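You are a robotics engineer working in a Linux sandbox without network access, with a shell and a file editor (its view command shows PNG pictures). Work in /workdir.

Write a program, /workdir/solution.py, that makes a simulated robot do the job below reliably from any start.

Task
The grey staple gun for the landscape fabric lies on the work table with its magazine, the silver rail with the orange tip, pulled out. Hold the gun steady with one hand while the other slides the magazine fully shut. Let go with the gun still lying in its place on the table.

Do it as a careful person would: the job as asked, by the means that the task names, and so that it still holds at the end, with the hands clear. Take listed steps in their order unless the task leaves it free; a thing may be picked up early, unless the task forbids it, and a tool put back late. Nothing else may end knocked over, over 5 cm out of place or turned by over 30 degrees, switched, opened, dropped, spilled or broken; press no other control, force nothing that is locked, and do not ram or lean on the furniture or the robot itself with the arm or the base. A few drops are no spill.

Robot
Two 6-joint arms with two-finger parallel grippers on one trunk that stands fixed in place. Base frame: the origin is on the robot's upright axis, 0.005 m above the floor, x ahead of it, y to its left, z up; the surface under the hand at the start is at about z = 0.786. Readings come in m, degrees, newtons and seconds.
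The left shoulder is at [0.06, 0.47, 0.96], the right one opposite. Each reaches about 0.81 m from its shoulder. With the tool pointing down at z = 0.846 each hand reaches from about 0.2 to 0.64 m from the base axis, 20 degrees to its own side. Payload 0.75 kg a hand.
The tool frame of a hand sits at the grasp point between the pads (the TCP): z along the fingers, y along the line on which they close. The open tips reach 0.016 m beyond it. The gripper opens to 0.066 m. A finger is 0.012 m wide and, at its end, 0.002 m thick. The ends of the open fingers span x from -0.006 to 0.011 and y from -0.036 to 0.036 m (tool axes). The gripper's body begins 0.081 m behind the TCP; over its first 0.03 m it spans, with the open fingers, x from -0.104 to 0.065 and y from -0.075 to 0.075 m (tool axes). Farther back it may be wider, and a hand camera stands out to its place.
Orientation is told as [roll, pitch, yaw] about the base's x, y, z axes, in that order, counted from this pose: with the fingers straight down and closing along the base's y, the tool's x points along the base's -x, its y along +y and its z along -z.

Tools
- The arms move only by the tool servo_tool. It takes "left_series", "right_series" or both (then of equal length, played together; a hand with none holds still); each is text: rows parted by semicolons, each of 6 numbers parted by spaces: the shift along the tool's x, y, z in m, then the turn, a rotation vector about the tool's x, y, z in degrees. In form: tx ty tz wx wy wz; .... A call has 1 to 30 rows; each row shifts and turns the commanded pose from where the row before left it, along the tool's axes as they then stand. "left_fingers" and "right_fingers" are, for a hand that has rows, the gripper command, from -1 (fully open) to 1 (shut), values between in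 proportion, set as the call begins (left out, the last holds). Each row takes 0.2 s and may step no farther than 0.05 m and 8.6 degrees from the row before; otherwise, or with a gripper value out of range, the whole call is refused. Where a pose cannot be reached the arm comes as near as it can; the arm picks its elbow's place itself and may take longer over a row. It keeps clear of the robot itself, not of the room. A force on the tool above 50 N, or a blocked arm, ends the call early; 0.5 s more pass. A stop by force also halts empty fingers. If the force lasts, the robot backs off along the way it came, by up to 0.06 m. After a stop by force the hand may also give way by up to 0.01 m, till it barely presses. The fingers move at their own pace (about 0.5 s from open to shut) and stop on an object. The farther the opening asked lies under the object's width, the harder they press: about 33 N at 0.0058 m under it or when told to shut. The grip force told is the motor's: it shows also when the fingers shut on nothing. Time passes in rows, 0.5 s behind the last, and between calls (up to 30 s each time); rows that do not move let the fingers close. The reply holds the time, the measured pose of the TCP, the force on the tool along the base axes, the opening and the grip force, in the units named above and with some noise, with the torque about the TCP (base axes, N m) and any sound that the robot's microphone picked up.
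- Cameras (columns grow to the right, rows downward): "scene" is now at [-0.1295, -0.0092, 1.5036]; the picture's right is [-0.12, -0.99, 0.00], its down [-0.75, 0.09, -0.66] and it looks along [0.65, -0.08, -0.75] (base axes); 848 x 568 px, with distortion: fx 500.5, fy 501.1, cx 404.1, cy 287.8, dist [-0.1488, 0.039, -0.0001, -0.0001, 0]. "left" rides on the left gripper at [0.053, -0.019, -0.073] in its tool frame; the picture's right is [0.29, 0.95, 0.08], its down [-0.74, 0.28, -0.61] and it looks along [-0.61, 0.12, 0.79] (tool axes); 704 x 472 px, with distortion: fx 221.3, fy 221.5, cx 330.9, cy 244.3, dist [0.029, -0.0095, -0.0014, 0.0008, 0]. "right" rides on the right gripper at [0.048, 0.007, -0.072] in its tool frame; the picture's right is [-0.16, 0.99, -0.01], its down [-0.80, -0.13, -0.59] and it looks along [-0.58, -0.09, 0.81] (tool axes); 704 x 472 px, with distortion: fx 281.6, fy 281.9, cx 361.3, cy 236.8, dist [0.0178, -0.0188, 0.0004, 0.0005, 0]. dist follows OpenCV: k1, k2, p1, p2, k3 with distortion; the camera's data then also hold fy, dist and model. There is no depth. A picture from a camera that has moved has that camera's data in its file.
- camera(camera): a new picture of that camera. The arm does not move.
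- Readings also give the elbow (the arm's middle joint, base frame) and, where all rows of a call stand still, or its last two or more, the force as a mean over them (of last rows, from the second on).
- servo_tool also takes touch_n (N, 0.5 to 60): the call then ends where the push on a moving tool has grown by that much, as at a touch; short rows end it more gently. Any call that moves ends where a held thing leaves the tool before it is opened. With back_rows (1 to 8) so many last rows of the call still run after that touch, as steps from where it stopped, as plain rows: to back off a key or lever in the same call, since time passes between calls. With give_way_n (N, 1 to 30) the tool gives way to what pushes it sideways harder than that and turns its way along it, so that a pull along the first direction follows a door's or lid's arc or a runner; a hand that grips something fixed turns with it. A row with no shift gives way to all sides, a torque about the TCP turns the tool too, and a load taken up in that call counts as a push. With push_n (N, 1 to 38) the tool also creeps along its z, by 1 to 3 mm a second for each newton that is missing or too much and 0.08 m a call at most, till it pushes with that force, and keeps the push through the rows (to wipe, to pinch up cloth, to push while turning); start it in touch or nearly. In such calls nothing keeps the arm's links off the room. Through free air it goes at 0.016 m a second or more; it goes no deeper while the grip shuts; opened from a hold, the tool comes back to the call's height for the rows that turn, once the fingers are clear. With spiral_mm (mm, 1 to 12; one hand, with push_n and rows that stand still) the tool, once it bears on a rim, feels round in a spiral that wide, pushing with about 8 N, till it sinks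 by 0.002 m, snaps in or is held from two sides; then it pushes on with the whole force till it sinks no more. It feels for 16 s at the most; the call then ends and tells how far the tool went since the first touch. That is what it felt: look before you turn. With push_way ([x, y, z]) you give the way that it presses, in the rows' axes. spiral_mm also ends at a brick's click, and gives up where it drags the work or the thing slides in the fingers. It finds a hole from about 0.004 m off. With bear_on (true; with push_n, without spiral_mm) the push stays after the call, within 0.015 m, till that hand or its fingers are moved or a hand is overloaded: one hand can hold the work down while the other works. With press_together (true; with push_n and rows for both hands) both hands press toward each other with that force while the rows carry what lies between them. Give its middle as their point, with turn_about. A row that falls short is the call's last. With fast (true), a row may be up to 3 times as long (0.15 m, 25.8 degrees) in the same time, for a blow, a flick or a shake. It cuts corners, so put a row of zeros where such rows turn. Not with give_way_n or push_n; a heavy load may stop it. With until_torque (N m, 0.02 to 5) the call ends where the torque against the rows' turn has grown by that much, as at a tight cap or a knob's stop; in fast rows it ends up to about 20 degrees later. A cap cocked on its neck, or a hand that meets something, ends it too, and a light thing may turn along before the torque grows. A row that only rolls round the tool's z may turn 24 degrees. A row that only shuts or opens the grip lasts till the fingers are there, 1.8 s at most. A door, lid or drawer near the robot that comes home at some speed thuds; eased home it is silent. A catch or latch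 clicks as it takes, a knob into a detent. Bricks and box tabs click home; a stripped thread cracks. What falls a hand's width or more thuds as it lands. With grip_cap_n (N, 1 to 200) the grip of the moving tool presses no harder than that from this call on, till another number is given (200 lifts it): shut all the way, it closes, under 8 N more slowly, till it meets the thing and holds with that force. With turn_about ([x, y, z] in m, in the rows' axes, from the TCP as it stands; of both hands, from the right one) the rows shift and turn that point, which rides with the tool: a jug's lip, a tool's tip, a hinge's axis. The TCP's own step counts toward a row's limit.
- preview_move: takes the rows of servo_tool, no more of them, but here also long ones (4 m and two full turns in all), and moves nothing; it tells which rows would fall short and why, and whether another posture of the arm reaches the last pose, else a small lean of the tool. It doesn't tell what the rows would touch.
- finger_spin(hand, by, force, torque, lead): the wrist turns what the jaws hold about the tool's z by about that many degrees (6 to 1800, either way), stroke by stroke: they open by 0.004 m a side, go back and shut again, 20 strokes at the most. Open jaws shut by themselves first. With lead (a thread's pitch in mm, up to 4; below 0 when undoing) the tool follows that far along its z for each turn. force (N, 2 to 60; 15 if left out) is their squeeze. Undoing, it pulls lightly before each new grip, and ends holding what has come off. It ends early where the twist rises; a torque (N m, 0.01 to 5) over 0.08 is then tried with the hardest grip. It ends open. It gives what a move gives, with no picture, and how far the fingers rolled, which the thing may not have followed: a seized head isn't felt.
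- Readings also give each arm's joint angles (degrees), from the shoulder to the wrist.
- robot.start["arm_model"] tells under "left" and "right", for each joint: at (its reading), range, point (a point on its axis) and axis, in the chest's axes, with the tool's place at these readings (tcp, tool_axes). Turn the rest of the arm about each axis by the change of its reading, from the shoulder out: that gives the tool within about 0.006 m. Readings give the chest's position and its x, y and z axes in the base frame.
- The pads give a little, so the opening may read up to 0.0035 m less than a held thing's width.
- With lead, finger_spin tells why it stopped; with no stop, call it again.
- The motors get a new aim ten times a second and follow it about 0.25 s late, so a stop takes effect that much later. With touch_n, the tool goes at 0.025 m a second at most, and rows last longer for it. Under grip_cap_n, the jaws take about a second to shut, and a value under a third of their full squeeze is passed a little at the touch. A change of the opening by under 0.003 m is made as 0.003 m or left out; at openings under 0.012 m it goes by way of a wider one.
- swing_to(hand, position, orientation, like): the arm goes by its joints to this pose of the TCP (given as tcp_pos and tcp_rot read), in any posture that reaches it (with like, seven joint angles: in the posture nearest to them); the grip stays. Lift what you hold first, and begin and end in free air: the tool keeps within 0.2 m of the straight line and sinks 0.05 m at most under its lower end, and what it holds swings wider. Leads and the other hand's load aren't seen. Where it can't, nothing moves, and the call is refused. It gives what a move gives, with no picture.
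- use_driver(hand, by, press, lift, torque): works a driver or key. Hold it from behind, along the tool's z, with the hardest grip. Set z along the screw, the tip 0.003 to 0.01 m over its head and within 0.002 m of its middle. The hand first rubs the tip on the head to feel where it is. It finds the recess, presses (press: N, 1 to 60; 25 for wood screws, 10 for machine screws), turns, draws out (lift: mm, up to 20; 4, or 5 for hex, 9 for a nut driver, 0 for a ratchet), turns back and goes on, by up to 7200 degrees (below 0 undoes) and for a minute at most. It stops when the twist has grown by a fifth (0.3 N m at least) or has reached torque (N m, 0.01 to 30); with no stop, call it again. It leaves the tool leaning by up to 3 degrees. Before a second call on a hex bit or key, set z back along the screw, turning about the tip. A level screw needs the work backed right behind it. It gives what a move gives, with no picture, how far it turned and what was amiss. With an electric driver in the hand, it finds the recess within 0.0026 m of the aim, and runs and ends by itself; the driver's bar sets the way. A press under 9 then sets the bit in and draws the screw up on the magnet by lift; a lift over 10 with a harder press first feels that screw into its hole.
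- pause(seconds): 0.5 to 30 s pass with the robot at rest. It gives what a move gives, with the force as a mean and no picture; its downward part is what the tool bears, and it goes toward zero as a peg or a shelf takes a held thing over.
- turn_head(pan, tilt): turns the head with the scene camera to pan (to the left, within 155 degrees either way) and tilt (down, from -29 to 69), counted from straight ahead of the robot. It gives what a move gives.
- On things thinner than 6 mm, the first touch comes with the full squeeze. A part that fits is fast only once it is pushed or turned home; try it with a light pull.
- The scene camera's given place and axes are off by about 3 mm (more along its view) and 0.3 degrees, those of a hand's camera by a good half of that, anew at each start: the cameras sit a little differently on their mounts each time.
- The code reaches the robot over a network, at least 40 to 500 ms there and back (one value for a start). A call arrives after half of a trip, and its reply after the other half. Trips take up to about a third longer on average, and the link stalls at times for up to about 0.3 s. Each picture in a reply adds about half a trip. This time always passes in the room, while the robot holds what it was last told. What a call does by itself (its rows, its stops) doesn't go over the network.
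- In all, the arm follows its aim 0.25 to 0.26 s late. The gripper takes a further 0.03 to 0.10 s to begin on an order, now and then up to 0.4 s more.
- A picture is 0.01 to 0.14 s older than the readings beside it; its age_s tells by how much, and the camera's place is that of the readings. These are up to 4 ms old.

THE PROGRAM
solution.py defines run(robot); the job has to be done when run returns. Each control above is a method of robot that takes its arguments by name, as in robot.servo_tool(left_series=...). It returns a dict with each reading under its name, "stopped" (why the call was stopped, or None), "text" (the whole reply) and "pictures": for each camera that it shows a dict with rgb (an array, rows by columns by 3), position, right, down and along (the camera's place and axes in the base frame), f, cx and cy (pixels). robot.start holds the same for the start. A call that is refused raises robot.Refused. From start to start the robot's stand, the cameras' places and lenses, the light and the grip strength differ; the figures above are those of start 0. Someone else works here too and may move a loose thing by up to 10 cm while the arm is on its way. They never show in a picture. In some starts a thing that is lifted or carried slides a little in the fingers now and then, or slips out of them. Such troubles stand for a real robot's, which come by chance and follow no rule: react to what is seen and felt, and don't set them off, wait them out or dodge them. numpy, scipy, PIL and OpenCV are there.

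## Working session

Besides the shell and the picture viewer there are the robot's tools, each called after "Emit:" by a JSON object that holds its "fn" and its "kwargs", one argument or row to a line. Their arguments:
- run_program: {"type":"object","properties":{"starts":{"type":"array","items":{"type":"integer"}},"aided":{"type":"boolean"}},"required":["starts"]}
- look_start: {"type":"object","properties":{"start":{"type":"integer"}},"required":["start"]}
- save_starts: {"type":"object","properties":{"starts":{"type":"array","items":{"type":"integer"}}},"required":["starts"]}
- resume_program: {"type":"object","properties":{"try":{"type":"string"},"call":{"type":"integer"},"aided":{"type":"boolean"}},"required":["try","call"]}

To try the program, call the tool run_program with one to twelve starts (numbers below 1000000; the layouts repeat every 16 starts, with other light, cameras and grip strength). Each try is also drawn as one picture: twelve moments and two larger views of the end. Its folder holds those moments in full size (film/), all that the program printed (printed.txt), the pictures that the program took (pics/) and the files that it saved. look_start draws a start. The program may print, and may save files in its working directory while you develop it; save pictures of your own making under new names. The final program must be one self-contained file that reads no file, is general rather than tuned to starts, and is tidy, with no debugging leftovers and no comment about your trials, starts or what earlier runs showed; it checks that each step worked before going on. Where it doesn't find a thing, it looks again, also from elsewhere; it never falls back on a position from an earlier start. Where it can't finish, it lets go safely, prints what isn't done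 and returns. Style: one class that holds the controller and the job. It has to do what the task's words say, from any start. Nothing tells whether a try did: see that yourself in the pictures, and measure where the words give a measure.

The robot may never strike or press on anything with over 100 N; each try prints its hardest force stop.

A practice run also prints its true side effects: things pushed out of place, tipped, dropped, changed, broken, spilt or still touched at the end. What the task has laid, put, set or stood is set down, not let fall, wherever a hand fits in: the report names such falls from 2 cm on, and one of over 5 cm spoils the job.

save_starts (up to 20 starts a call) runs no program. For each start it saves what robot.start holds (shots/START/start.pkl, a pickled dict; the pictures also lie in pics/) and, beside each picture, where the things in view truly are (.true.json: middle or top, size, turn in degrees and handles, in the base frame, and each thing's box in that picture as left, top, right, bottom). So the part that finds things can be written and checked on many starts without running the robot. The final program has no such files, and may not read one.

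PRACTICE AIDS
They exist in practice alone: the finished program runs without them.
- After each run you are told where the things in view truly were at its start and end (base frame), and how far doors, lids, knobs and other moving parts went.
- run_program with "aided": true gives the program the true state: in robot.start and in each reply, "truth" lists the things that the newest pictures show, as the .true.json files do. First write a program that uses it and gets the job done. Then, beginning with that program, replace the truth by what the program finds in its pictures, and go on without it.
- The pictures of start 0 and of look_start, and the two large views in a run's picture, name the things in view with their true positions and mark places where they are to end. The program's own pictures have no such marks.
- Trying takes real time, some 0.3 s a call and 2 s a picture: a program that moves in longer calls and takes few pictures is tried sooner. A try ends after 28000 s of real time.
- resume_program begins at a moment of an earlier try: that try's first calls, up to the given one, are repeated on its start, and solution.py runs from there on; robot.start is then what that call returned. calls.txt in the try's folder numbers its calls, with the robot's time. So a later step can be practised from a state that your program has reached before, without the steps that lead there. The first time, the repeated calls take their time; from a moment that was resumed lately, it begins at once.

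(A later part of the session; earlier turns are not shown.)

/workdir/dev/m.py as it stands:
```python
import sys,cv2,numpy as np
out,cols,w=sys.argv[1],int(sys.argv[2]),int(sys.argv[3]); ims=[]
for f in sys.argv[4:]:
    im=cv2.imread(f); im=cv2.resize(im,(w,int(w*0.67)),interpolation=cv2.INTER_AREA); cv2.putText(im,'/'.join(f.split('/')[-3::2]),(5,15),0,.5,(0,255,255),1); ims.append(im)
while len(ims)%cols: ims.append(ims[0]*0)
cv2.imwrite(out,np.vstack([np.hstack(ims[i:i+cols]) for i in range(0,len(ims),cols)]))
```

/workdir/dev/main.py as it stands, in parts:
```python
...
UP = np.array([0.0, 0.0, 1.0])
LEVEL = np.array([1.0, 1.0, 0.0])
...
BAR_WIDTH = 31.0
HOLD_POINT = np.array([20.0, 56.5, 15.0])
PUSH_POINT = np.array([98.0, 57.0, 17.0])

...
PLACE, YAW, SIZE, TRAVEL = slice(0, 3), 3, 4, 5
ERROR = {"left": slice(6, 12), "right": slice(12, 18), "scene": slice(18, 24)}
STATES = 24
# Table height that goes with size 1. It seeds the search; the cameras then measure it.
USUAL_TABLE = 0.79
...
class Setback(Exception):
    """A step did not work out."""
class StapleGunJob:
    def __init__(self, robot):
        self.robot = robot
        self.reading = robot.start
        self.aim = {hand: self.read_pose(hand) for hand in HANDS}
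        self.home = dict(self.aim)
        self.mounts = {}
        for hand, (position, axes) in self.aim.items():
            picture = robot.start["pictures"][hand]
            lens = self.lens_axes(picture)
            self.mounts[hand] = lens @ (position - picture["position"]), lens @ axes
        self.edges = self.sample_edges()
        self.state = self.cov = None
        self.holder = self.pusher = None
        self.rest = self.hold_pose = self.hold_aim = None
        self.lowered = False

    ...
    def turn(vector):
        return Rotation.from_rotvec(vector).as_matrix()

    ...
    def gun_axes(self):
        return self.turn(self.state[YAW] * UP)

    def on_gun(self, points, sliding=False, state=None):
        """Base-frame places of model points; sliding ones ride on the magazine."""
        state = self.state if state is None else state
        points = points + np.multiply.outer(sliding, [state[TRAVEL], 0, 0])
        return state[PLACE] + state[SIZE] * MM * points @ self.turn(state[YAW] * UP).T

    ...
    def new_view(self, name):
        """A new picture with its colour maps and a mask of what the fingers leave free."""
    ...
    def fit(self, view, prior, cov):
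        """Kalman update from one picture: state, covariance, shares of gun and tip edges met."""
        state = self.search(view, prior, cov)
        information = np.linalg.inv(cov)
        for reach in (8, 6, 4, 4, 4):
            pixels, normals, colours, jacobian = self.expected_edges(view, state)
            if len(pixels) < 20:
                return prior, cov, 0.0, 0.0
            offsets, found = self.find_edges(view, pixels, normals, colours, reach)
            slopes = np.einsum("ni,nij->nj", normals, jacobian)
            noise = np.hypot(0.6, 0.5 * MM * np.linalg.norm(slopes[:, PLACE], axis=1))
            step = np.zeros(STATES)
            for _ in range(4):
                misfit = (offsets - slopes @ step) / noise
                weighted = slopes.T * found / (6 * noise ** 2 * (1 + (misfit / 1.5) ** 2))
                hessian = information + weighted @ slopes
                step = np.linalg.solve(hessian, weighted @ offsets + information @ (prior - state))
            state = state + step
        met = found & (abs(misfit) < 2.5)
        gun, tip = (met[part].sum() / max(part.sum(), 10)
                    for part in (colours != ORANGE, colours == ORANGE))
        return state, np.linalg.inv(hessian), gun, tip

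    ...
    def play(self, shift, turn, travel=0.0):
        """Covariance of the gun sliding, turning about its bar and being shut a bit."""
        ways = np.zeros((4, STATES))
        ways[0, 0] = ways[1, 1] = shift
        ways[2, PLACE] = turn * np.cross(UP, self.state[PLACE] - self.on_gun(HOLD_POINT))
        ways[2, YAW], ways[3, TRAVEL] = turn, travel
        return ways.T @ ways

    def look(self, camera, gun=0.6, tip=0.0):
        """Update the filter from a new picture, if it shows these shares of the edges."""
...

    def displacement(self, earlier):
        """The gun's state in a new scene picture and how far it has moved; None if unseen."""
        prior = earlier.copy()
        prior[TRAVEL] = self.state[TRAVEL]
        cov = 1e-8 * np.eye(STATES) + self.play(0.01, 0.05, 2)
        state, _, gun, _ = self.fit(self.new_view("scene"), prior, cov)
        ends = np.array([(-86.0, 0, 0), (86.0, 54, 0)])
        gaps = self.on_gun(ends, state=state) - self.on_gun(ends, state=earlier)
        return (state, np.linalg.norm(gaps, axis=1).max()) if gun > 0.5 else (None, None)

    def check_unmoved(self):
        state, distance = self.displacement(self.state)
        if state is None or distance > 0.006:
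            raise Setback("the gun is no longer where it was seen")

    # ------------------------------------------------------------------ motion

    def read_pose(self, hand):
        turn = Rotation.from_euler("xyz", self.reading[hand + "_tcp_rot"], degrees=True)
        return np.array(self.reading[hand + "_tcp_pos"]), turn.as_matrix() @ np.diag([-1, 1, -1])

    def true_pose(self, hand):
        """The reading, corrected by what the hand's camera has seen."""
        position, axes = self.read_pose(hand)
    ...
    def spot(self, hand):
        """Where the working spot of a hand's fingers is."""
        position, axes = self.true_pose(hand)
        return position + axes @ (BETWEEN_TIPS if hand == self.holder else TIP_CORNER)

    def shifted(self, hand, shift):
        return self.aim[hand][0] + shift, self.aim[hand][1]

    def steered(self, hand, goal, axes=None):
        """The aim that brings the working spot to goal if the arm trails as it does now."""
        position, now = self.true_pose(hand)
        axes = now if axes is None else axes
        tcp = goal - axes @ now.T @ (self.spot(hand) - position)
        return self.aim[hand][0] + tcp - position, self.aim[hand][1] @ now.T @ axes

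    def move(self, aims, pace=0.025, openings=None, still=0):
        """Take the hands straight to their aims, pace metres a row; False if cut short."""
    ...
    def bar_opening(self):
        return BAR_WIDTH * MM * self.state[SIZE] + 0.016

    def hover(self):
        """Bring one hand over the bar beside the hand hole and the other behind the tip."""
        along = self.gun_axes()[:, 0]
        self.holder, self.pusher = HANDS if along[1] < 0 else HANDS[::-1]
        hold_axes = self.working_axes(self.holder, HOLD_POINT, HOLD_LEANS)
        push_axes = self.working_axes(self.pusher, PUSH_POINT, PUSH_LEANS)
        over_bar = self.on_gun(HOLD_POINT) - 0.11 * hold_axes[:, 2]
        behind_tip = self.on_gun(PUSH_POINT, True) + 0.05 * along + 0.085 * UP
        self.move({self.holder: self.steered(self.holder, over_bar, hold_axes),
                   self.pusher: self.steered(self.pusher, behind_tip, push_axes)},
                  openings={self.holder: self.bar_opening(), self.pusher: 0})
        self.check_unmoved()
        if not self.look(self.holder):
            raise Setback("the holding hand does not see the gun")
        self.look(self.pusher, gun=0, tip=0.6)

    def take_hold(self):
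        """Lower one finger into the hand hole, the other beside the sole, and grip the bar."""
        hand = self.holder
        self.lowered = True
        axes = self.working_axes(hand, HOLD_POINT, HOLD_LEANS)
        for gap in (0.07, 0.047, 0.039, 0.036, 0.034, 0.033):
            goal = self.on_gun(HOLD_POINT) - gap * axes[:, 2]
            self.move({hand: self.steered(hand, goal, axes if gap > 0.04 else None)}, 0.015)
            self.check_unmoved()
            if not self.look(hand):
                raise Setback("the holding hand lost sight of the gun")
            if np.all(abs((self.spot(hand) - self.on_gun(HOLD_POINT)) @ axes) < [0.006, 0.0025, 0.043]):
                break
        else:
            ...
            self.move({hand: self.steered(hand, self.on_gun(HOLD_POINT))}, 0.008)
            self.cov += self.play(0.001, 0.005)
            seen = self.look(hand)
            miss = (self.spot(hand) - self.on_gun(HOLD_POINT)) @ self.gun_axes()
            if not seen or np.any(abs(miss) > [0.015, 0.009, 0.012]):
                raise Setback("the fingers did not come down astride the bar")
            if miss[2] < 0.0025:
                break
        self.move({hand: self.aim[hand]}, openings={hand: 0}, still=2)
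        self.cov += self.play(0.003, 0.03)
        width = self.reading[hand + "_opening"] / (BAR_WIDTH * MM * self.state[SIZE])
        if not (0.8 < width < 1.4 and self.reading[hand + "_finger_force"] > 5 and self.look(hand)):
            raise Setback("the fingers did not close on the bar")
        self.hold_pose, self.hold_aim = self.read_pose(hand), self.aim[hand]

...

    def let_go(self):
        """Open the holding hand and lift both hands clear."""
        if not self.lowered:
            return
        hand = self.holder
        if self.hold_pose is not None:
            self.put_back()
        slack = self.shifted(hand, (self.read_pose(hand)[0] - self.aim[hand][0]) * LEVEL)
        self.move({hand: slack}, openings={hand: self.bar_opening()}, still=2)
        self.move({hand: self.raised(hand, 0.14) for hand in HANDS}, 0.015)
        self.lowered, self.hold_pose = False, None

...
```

```bash
cd /workdir && grep -v '#1 fit' runs/007_start17/dbg.txt | head -48 | cut -c1-190; python3 dev/replay.py runs/007_start17 >/dev/null; python3 dev/m.py dev/x.png 3 640 $(ls dev/o/*l.png | head -9)
```

```text
#2 find_gun t3 G [440. 166. 894.] 83.0 
   #4 fit s 0.96 0.93 [413.3 156.6 908.1] 82.8 k 1.055 trav 95.7 e [-0.6 -0.9  0.9] [-0.   0.  -0.1] true [440. 166. 878.] 83 k 1.105 trav 96.8
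   #4 fit s 0.96 1.00 [441.5 165.  877. ] 82.8 k 1.109 trav 95.4 e [-0.5 -1.   1. ] [-0.   0.1 -0.1] true [440. 166. 878.] 83 k 1.105 trav 96.8
#5 hover t9 | l [-33. -39. 106.] lag [-1. -4.  1.] F [ -8. -15.  -4.] op 0.05 | r [159.  -4. 102.] lag [ 0. -3. 10.] F [-1.  1.  7.] G [440. 166. 894.] 83.0 
   #6 fit s 0.94 1.00 [441.4 165.  877. ] 82.9 k 1.109 trav 95.4 e [-0.5 -1.   1. ] [-0.   0.1 -0.1] true [440. 166. 878.] 83 k 1.105 trav 96.8
   #7 fit l 0.93 0.00 [437.9 164.3 880.4] 82.8 k 1.103 trav 95.4 e [ 2.2 -1.1 -1.2] [ 2.   0.6 -2.3] true [440. 166. 878.] 83 k 1.105 trav 96.8
   #7 fit l 0.93 0.00 [437.9 164.3 880.5] 82.8 k 1.103 trav 95.4 e [ 2.3 -1.2 -1.1] [ 2.1  0.7 -2.3] true [440. 166. 878.] 83 k 1.105 trav 96.8
   #8 fit r 0.80 0.97 [437.6 164.  881.3] 82.8 k 1.102 trav 95.5 e [-1.8  1.  -4.9] [-1.2  0.2  2.3] true [440. 166. 878.] 83 k 1.105 trav 96.8
   #8 fit r 0.82 0.97 [436.9 163.9 881.9] 82.8 k 1.100 trav 95.7 e [-0.5  0.5 -5.4] [-0.9  0.7  3.2] true [440. 166. 878.] 83 k 1.105 trav 96.8
#9 take_hold t10 | l [-17. -17.  72.] lag [-1.  0.  9.] F [1. 3. 7.] op 0.05 G [440. 166. 894.] 83.0 
   #10 fit s 0.84 0.98 [437.8 163.9 881.3] 82.7 k 1.102 trav 95.3 e [-0.5 -1.   1.1] [-0.   0.1 -0.1] true [440. 166. 878.] 83 k 1.105 trav 96.8
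   #11 fit l 0.93 0.00 [437.6 164.1 881.3] 82.8 k 1.102 trav 95.5 e [ 1.5 -1.8 -0.5] [ 2.2  0.7 -2.3] true [440. 166. 878.] 83 k 1.105 trav 96.8
   #11 fit l 0.93 0.00 [437.6 164.1 881.3] 82.8 k 1.102 trav 95.5 e [ 1.5 -1.9 -0.5] [ 2.3  0.7 -2.3] true [440. 166. 878.] 83 k 1.105 trav 96.8
#12 take_hold t12 | l [-12. -13.  44.] lag [-1.  1.  9.] F [-0.  1.  5.] op 0.05 G [440. 166. 894.] 83.0 
   #13 fit s 0.81 1.00 [437.7 163.8 881.3] 82.7 k 1.102 trav 95.1 e [-0.5 -1.   1.1] [-0.   0.1 -0. ] true [440. 166. 878.] 83 k 1.105 trav 96.8
   #14 fit l 0.96 0.00 [438.  164.2 880.9] 82.8 k 1.103 trav 95.5 e [ 1.5 -1.6 -0.6] [ 2.1  0.7 -2.4] true [440. 166. 878.] 83 k 1.105 trav 96.8
   #14 fit l 0.97 0.00 [438.  164.2 880.8] 82.8 k 1.103 trav 95.5 e [ 1.6 -1.5 -0.6] [ 2.1  0.6 -2.4] true [440. 166. 878.] 83 k 1.105 trav 96.8
#15 take_hold t13 | l [-11. -12.  36.] lag [-1.  0.  9.] F [1. 3. 7.] op 0.05 G [440. 166. 894.] 83.0 
   #16 fit s 0.83 1.00 [438.2 163.9 880.9] 82.7 k 1.103 trav 95.2 e [-0.6 -1.   1.2] [-0.   0.1 -0. ] true [440. 166. 878.] 83 k 1.105 trav 96.8
   #17 fit l 0.96 0.00 [438.1 164.2 880.7] 82.8 k 1.103 trav 95.5 e [ 1.7 -1.2 -0.6] [ 2.1  0.7 -2.4] true [440. 166. 878.] 83 k 1.105 trav 96.8
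   #17 fit l 0.96 0.00 [438.2 164.3 880.7] 82.8 k 1.103 trav 95.5 e [ 1.8 -1.1 -0.6] [ 2.   0.7 -2.4] true [440. 166. 878.] 83 k 1.105 trav 96.8
#18 take_hold t15 | l [1. 3. 8.] lag [ 0.  3. 17.] F [ -9. -15.  12.] op 0.0504 G [451. 163. 894.] 79.0 
   #19 fit l 0.45 0.00 [442.2 163.1 880. ] 82.6 k 1.104 trav 95.4 e [-2.7  1.7 -1.6] [ 2.1  0.5 -1.6] true [451. 163. 878.] 79 k 1.105 trav 96.8
   #19 fit l 0.92 0.00 [443.6 163.2 879.4] 81.9 k 1.106 trav 95.4 e [-2.7  3.2 -1.8] [1.7 1.  0.8] true [451. 163. 878.] 79 k 1.105 trav 96.8
#20 take_hold t16 | l [1. 1. 7.] lag [ 1.  4. 24.] F [ -8. -14.  15.] op 0.0504 G [460. 160. 894.] 77.0 
   #21 fit l 0.87 0.00 [448.5 160.8 879.4] 81.4 k 1.106 trav 95.4 e [-6.1  5.7 -2. ] [1.7 0.9 2.4] true [460. 160. 878.] 77 k 1.105 trav 96.8
   #21 fit l 0.90 0.00 [448.4 160.6 879.7] 81.3 k 1.105 trav 95.5 e [-6.4  5.8 -1.6] [1.6 0.8 2.6] true [460. 160. 878.] 77 k 1.105 trav 96.8
#22 take_hold t22 | l [-1. -4. 11.] lag [ 3.  6. 28.] F [-5. -9. 15.] op 0.0274 G [459. 156. 894.] 78.0 
SETBACK the fingers did not close on the bar
#23 let_go t23 | l [ 1. -1.  8.] lag [ 2.  4. 25.] F [ -9. -17.  12.] op 0.049 G [470. 152. 894.] 79.0 
#24 let_go t25 | l [ 0. -3. 88.] lag [ -0.  -1. -21.] F [ 0. -1. -9.] op 0.05 | r [156.  -4.  97.] lag [ -0.   0. -14.] F [-7.  6. -6.] G [469. 152. 894.] 79.0 
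   #25 fit s 0.89 0.95 [441.7 141.7 908.1] 78.2 k 1.054 trav 95.7 e [-0.5 -1.4  0.9] [-0.1  0.  -0.1] true [469. 152. 878.] 79 k 1.105 trav 96.8
   #25 fit s 0.89 0.98 [471.7 149.3 876.7] 78.2 k 1.109 trav 95.6 e [-0.4 -1.4  1. ] [-0.1  0.1 -0.1] true [469. 152. 878.] 79 k 1.105 trav 96.8
#26 hover t27 | l [-39. -34. 103.] lag [  2.  -0. -14.] F [-0. -5. -9.] op 0.05 | r [155.  -0. 103.] lag [-1. -0.  3.] F [-2.  3.  3.] G [469. 152. 894.] 79.0 
   #27 fit s 0.95 0.98 [471.5 149.3 876.7] 78.3 k 1.109 trav 95.6 e [-0.4 -1.4  1. ] [-0.1  0.1 -0.1] true [469. 152. 878.] 79 k 1.105 trav 96.8
   #28 fit l 0.93 0.00 [466.6 149.4 881.6] 78.3 k 1.100 trav 95.7 e [ 1.5 -3.7 -1.4] [ 1.9  0.8 -2.4] true [469. 152. 878.] 79 k 1.105 trav 96.8
   #28 fit l 0.93 0.00 [466.5 149.5 881.6] 78.3 k 1.100 trav 95.7 e [ 1.6 -4.  -1.4] [ 2.1  0.9 -2.4] true [469. 152. 878.] 79 k 1.105 trav 96.8
   #29 fit r 0.40 0.97 [465.9 149.4 883.6] 78.3 k 1.098 trav 95.7 e [-1.6 -0.9 -4.9] [-1.1  0.8  1.2] true [469. 152. 878.] 79 k 1.105 trav 96.8
   #29 fit r 0.40 0.97 [464.7 149.3 884.9] 78.3 k 1.095 trav 95.8 e [-0.3 -1.1 -6. ] [-0.5  1.6  1.9] true [469. 152. 878.] 79 k 1.105 trav 96.8
#30 take_hold t29 | l [-21. -23.  80.] lag [-2. -3.  1.] F [ -7. -18.  -4.] op 0.05 G [469. 152. 894.] 79.0 
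   #31 fit s 0.89 0.98 [466.2 149.5 883.6] 78.2 k 1.098 trav 95.8 e [-0.4 -0.9  1.4] [-0.   0.  -0.1] true [469. 152. 878.] 79 k 1.105 trav 96.8
   #32 fit l 0.94 0.00 [466.2 149.5 883.3] 78.3 k 1.099 trav 95.7 e [ 1.  -3.   0.8] [ 2.3  0.5 -2.2] true [469. 152. 878.] 79 k 1.105 trav 96.8
   #32 fit l 0.94 0.00 [466.2 149.6 883.3] 78.3 k 1.099 trav 95.7 e [ 0.9 -3.   0.9] [ 2.3  0.4 -2.2] true [469. 152. 878.] 79 k 1.105 trav 96.8
#33 take_hold t30 | l [-13. -14.  43.] lag [-3. -3.  1.] F [ -8. -18.  -2.] op 0.05 G [469. 152. 894.] 79.0 
   #34 fit s 0.81 1.00 [466.4 149.5 883.3] 78.2 k 1.099 trav 95.4 e [-0.4 -0.9  1.4] [-0.   0.  -0.1] true [469. 152. 878.] 79 k 1.105 trav 96.8
   #35 fit l 0.88 0.00 [466.6 149.6 882.9] 78.3 k 1.100 trav 95.6 e [ 1.1 -2.5  0.9] [ 2.2  0.7 -2.3] true [469. 152. 878.] 79 k 1.105 trav 96.8
   #35 fit l 0.89 0.00 [466.6 149.6 882.9] 78.3 k 1.100 trav 95.6 e [ 1.  -2.5  0.9] [ 2.2  0.7 -2.3] true [469. 152. 878.] 79 k 1.105 trav 96.8
#36 take_hold t32 | l [ -9. -12.  36.] lag [-2. -3.  1.] F [ -8. -17.  -2.] op 0.05 G [469. 152. 894.] 79.0 
```

View /workdir/dev/x.png

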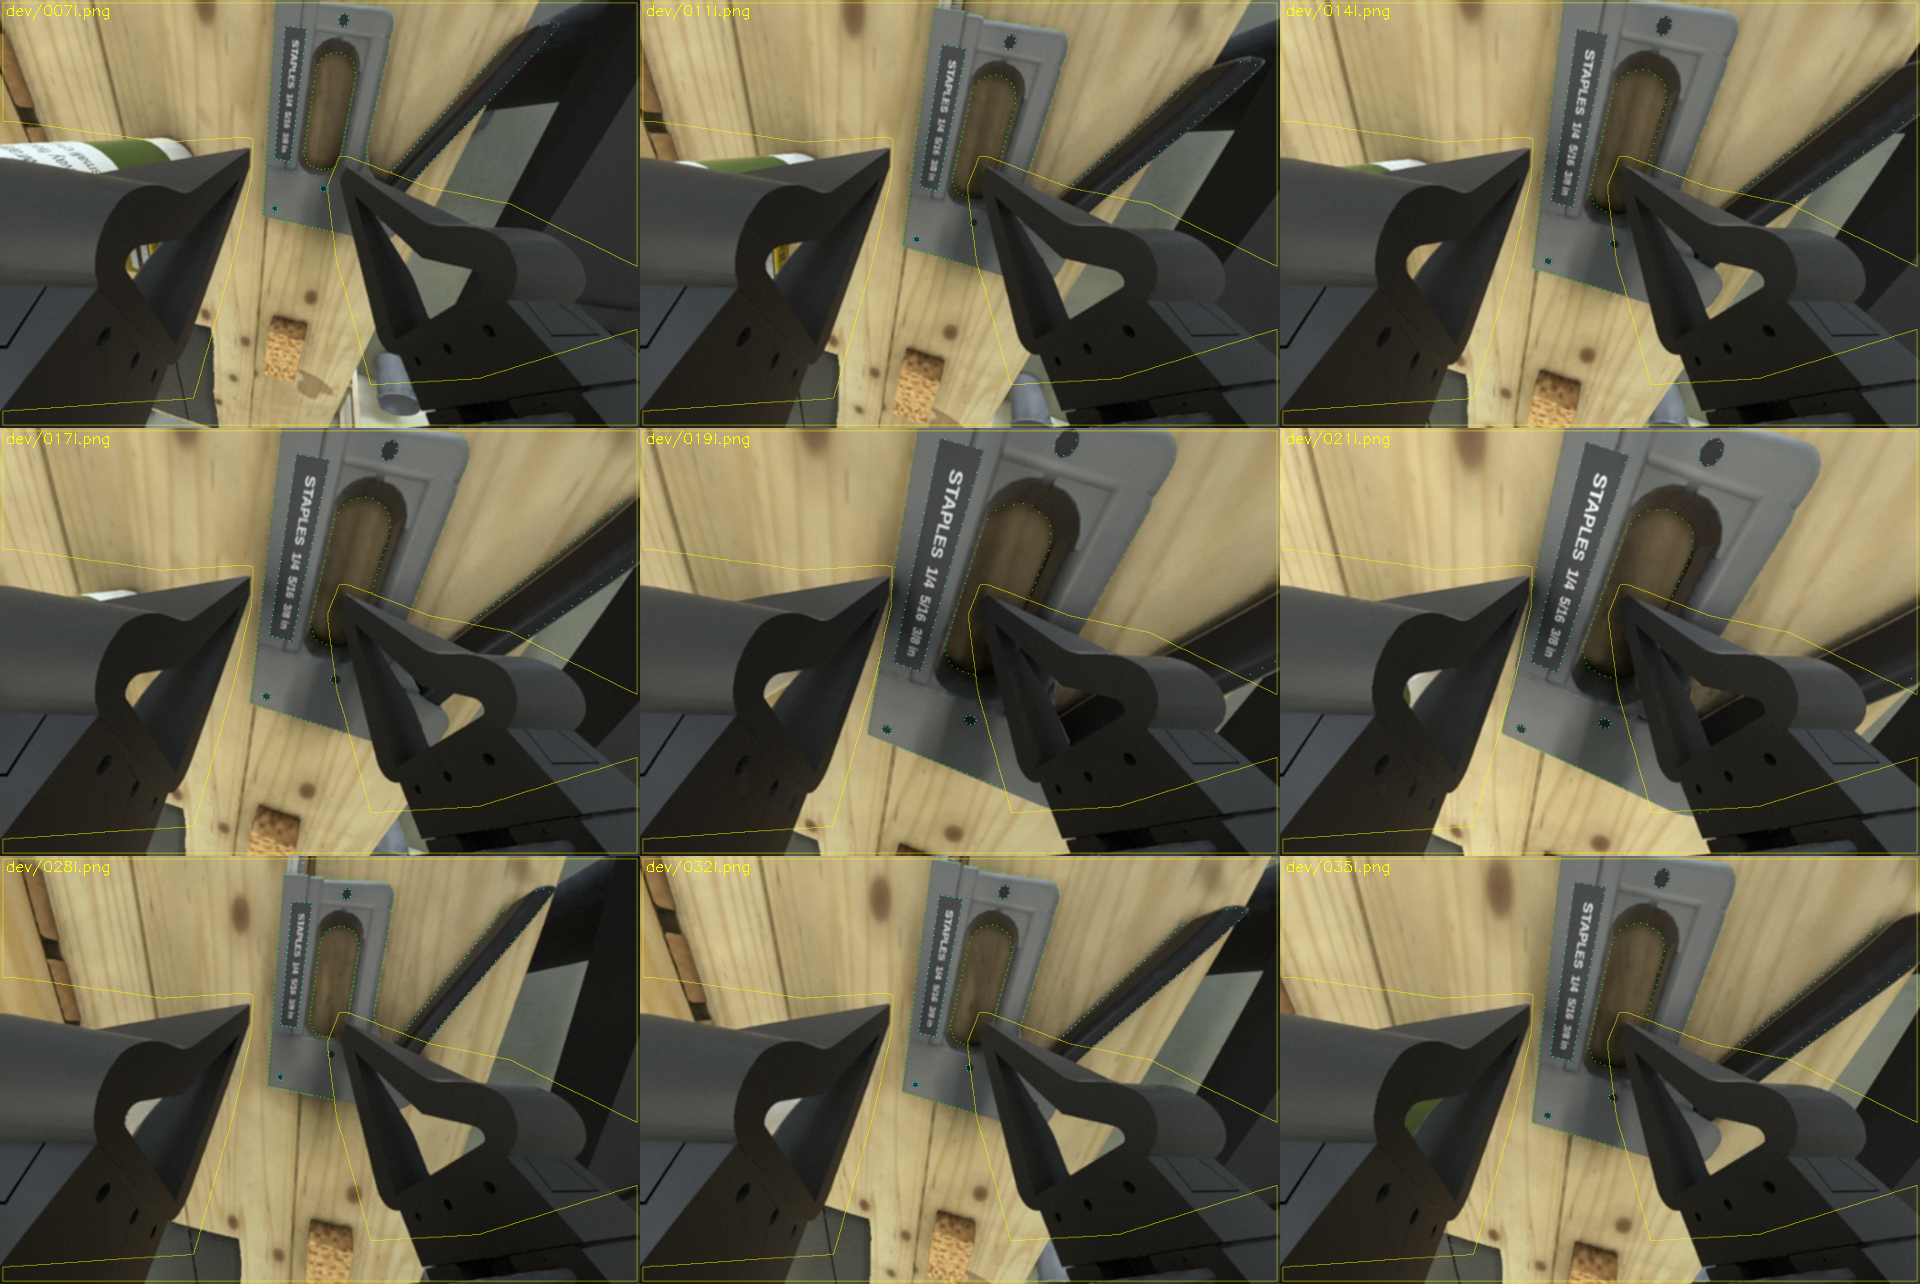

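```bash
cd /workdir && cp dev/main.py dev/main_v3.py && cat > dev/ed.py <<'EOF'
s=open('/workdir/dev/main.py').read()
def rep(a,b):
    global s
    assert s.count(a)==1,(a,s.count(a)); s=s.replace(a,b)
def between(a,b,new):
    global s
    i=s.index(a); j=s.index(b,i); s=s[:i]+new+s[j:]
def save():
    open('/workdir/dev/main.py','w').write(s); open('/workdir/solution.py','w').write(s+open('/workdir/dev/dbg.py').read())
EOF
cd dev && python3 - <<'EOF'
from ed import *
rep("HOLD_POINT = np.array([20.0, 56.5, 15.0])\n","HOLD_POINT = np.array([20.0, 55.3, 14.5])\nWAY_IN = np.array([0.0, -0.12, 1.0])\n")
rep("self.state[SIZE] + 0.016","self.state[SIZE] + 0.0195")
between("    def displacement(","    # ------------------------------------------------------------------ motion",'''    def locate(self, earlier):
        """An earlier state, slid over the table to where the scene camera shows the gun, or None."""
        prior = earlier.copy()
        prior[TRAVEL] = self.state[TRAVEL]
        cov = 1e-8 * np.eye(STATES) + self.play(0.01, 0.05, 2)
        state, _, gun, _ = self.fit(self.new_view("scene"), prior, cov)
        return state if gun > 0.5 else None

    def apart(self, one, other):
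        """How far the gun's ends lie apart in two states."""
        ends = np.array([(-86.0, 0, 0), (86.0, 54, 0)])
        gaps = self.on_gun(ends, state=one) - self.on_gun(ends, state=other)
        return np.linalg.norm(gaps * LEVEL, axis=1).max()

    def check_unmoved(self):
        state = self.locate(self.state)
        if state is None or self.apart(state, self.state) > 0.006:
            raise Setback("the gun is no longer where it was seen")

''')
rep("self.on_gun(HOLD_POINT) - 0.11 * hold_axes[:, 2]","self.on_gun(HOLD_POINT) + 0.1 * self.gun_axes() @ WAY_IN")
between("        for gap in (0.07","        self.move({hand: self.aim[hand]}, openings={hand: 0}",'''        for height in (0.065, 0.043, 0.036, 0.033, 0.031, 0.03):
            goal = self.on_gun(HOLD_POINT) + height * self.gun_axes() @ WAY_IN
            self.move({hand: self.steered(hand, goal, axes if height > 0.04 else None)}, 0.015)
            self.check_unmoved()
            miss = self.bar_miss()
            if miss[2] < 0.041 and np.all(abs(miss - miss[2] * WAY_IN)[:2] < [0.006, 0.0025]):
                break
        else:
            raise Setback("the holding hand does not get over the bar")
        self.taken = self.state.copy()
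        if self.rest is None or self.apart(self.rest, self.taken) > 0.04:
            self.rest = self.taken
        for _ in range(2):
            self.move({hand: self.steered(hand, self.on_gun(HOLD_POINT))}, 0.008)
            self.cov += self.play(0.002, 0.01)
            miss = self.bar_miss()
            if np.any(abs(miss) > [0.015, 0.007, 0.0065]):
                raise Setback("the fingers did not come down astride the bar")
            if miss[2] < 0.0025:
                break
''')
rep('''    def take_hold(self):''','''    def bar_miss(self):
        """Look, and tell the holding fingers' place from where they are to grip, in gun axes."""
        if not self.look(self.holder):
            raise Setback("the holding hand does not see the gun")
        return (self.spot(self.holder) - self.on_gun(HOLD_POINT)) @ self.gun_axes()

    def take_hold(self):''')
rep('''        self.check_unmoved()
        if not self.look(self.holder):
            raise Setback("the holding hand does not see the gun")
''','''        self.check_unmoved()
        self.look(self.holder)
''')
rep("self.rest = self.hold_pose = self.hold_aim = None","self.rest = self.taken = self.hold_pose = self.hold_aim = None")
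between("        for _ in range(4):\n            state, distance","    def let_go",'''        state = self.taken
        for _ in range(4):
            state = self.locate(state)
            if state is None or self.apart(state, self.rest) < 0.009:
                return
            shift = self.on_gun(HOLD_POINT, state=self.rest) - self.on_gun(HOLD_POINT, state=state)
            position, axes = self.shifted(self.holder, 0.8 * shift * LEVEL)
            back = self.turn(0.8 * (self.rest[YAW] - state[YAW]) * UP)
            self.move({self.holder: (position, back @ axes)}, 0.005)
            state[IN_PLANE] += 0.8 * (self.rest - state)[IN_PLANE]
            self.state[IN_PLANE] = state[IN_PLANE]
            self.cov += self.play(0.005, 0.03)

''')
rep("STATES = 24\n","IN_PLANE = [0, 1, YAW]\nSTATES = 24\n")
save()
EOF
cd ..; python3 dev/replay.py runs/006_start3 solution.py; tail -3 dev/o/dbg.txt | cut -c1-200
```

```text
   #59 fit s 0.74 1.00 [369.6 143.5 761.8] 90.6 k 0.954 trav 0.0 e [ 0.  -0.8  0.1] [-0.  0. -0.] true [373. 140. 763.] 91 k 0.953 trav 0.7
#60 let_go t45 | l [ 0.  1. -1.] lag [-0. -0.  1.] F [-4. -3. -2.] op 0.0509 G [373. 140. 777.] 91.0 
#61 let_go t47 | l [-2. -7. 83.] lag [-19. -25. -28.] F [-0. -1. -9.] op 0.0509 | r [48.  0. 43.] lag [  4.  -8. -69.] F [-13.  11.  -7.] G [373. 140. 777.] 91.0 diverged at 62
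```

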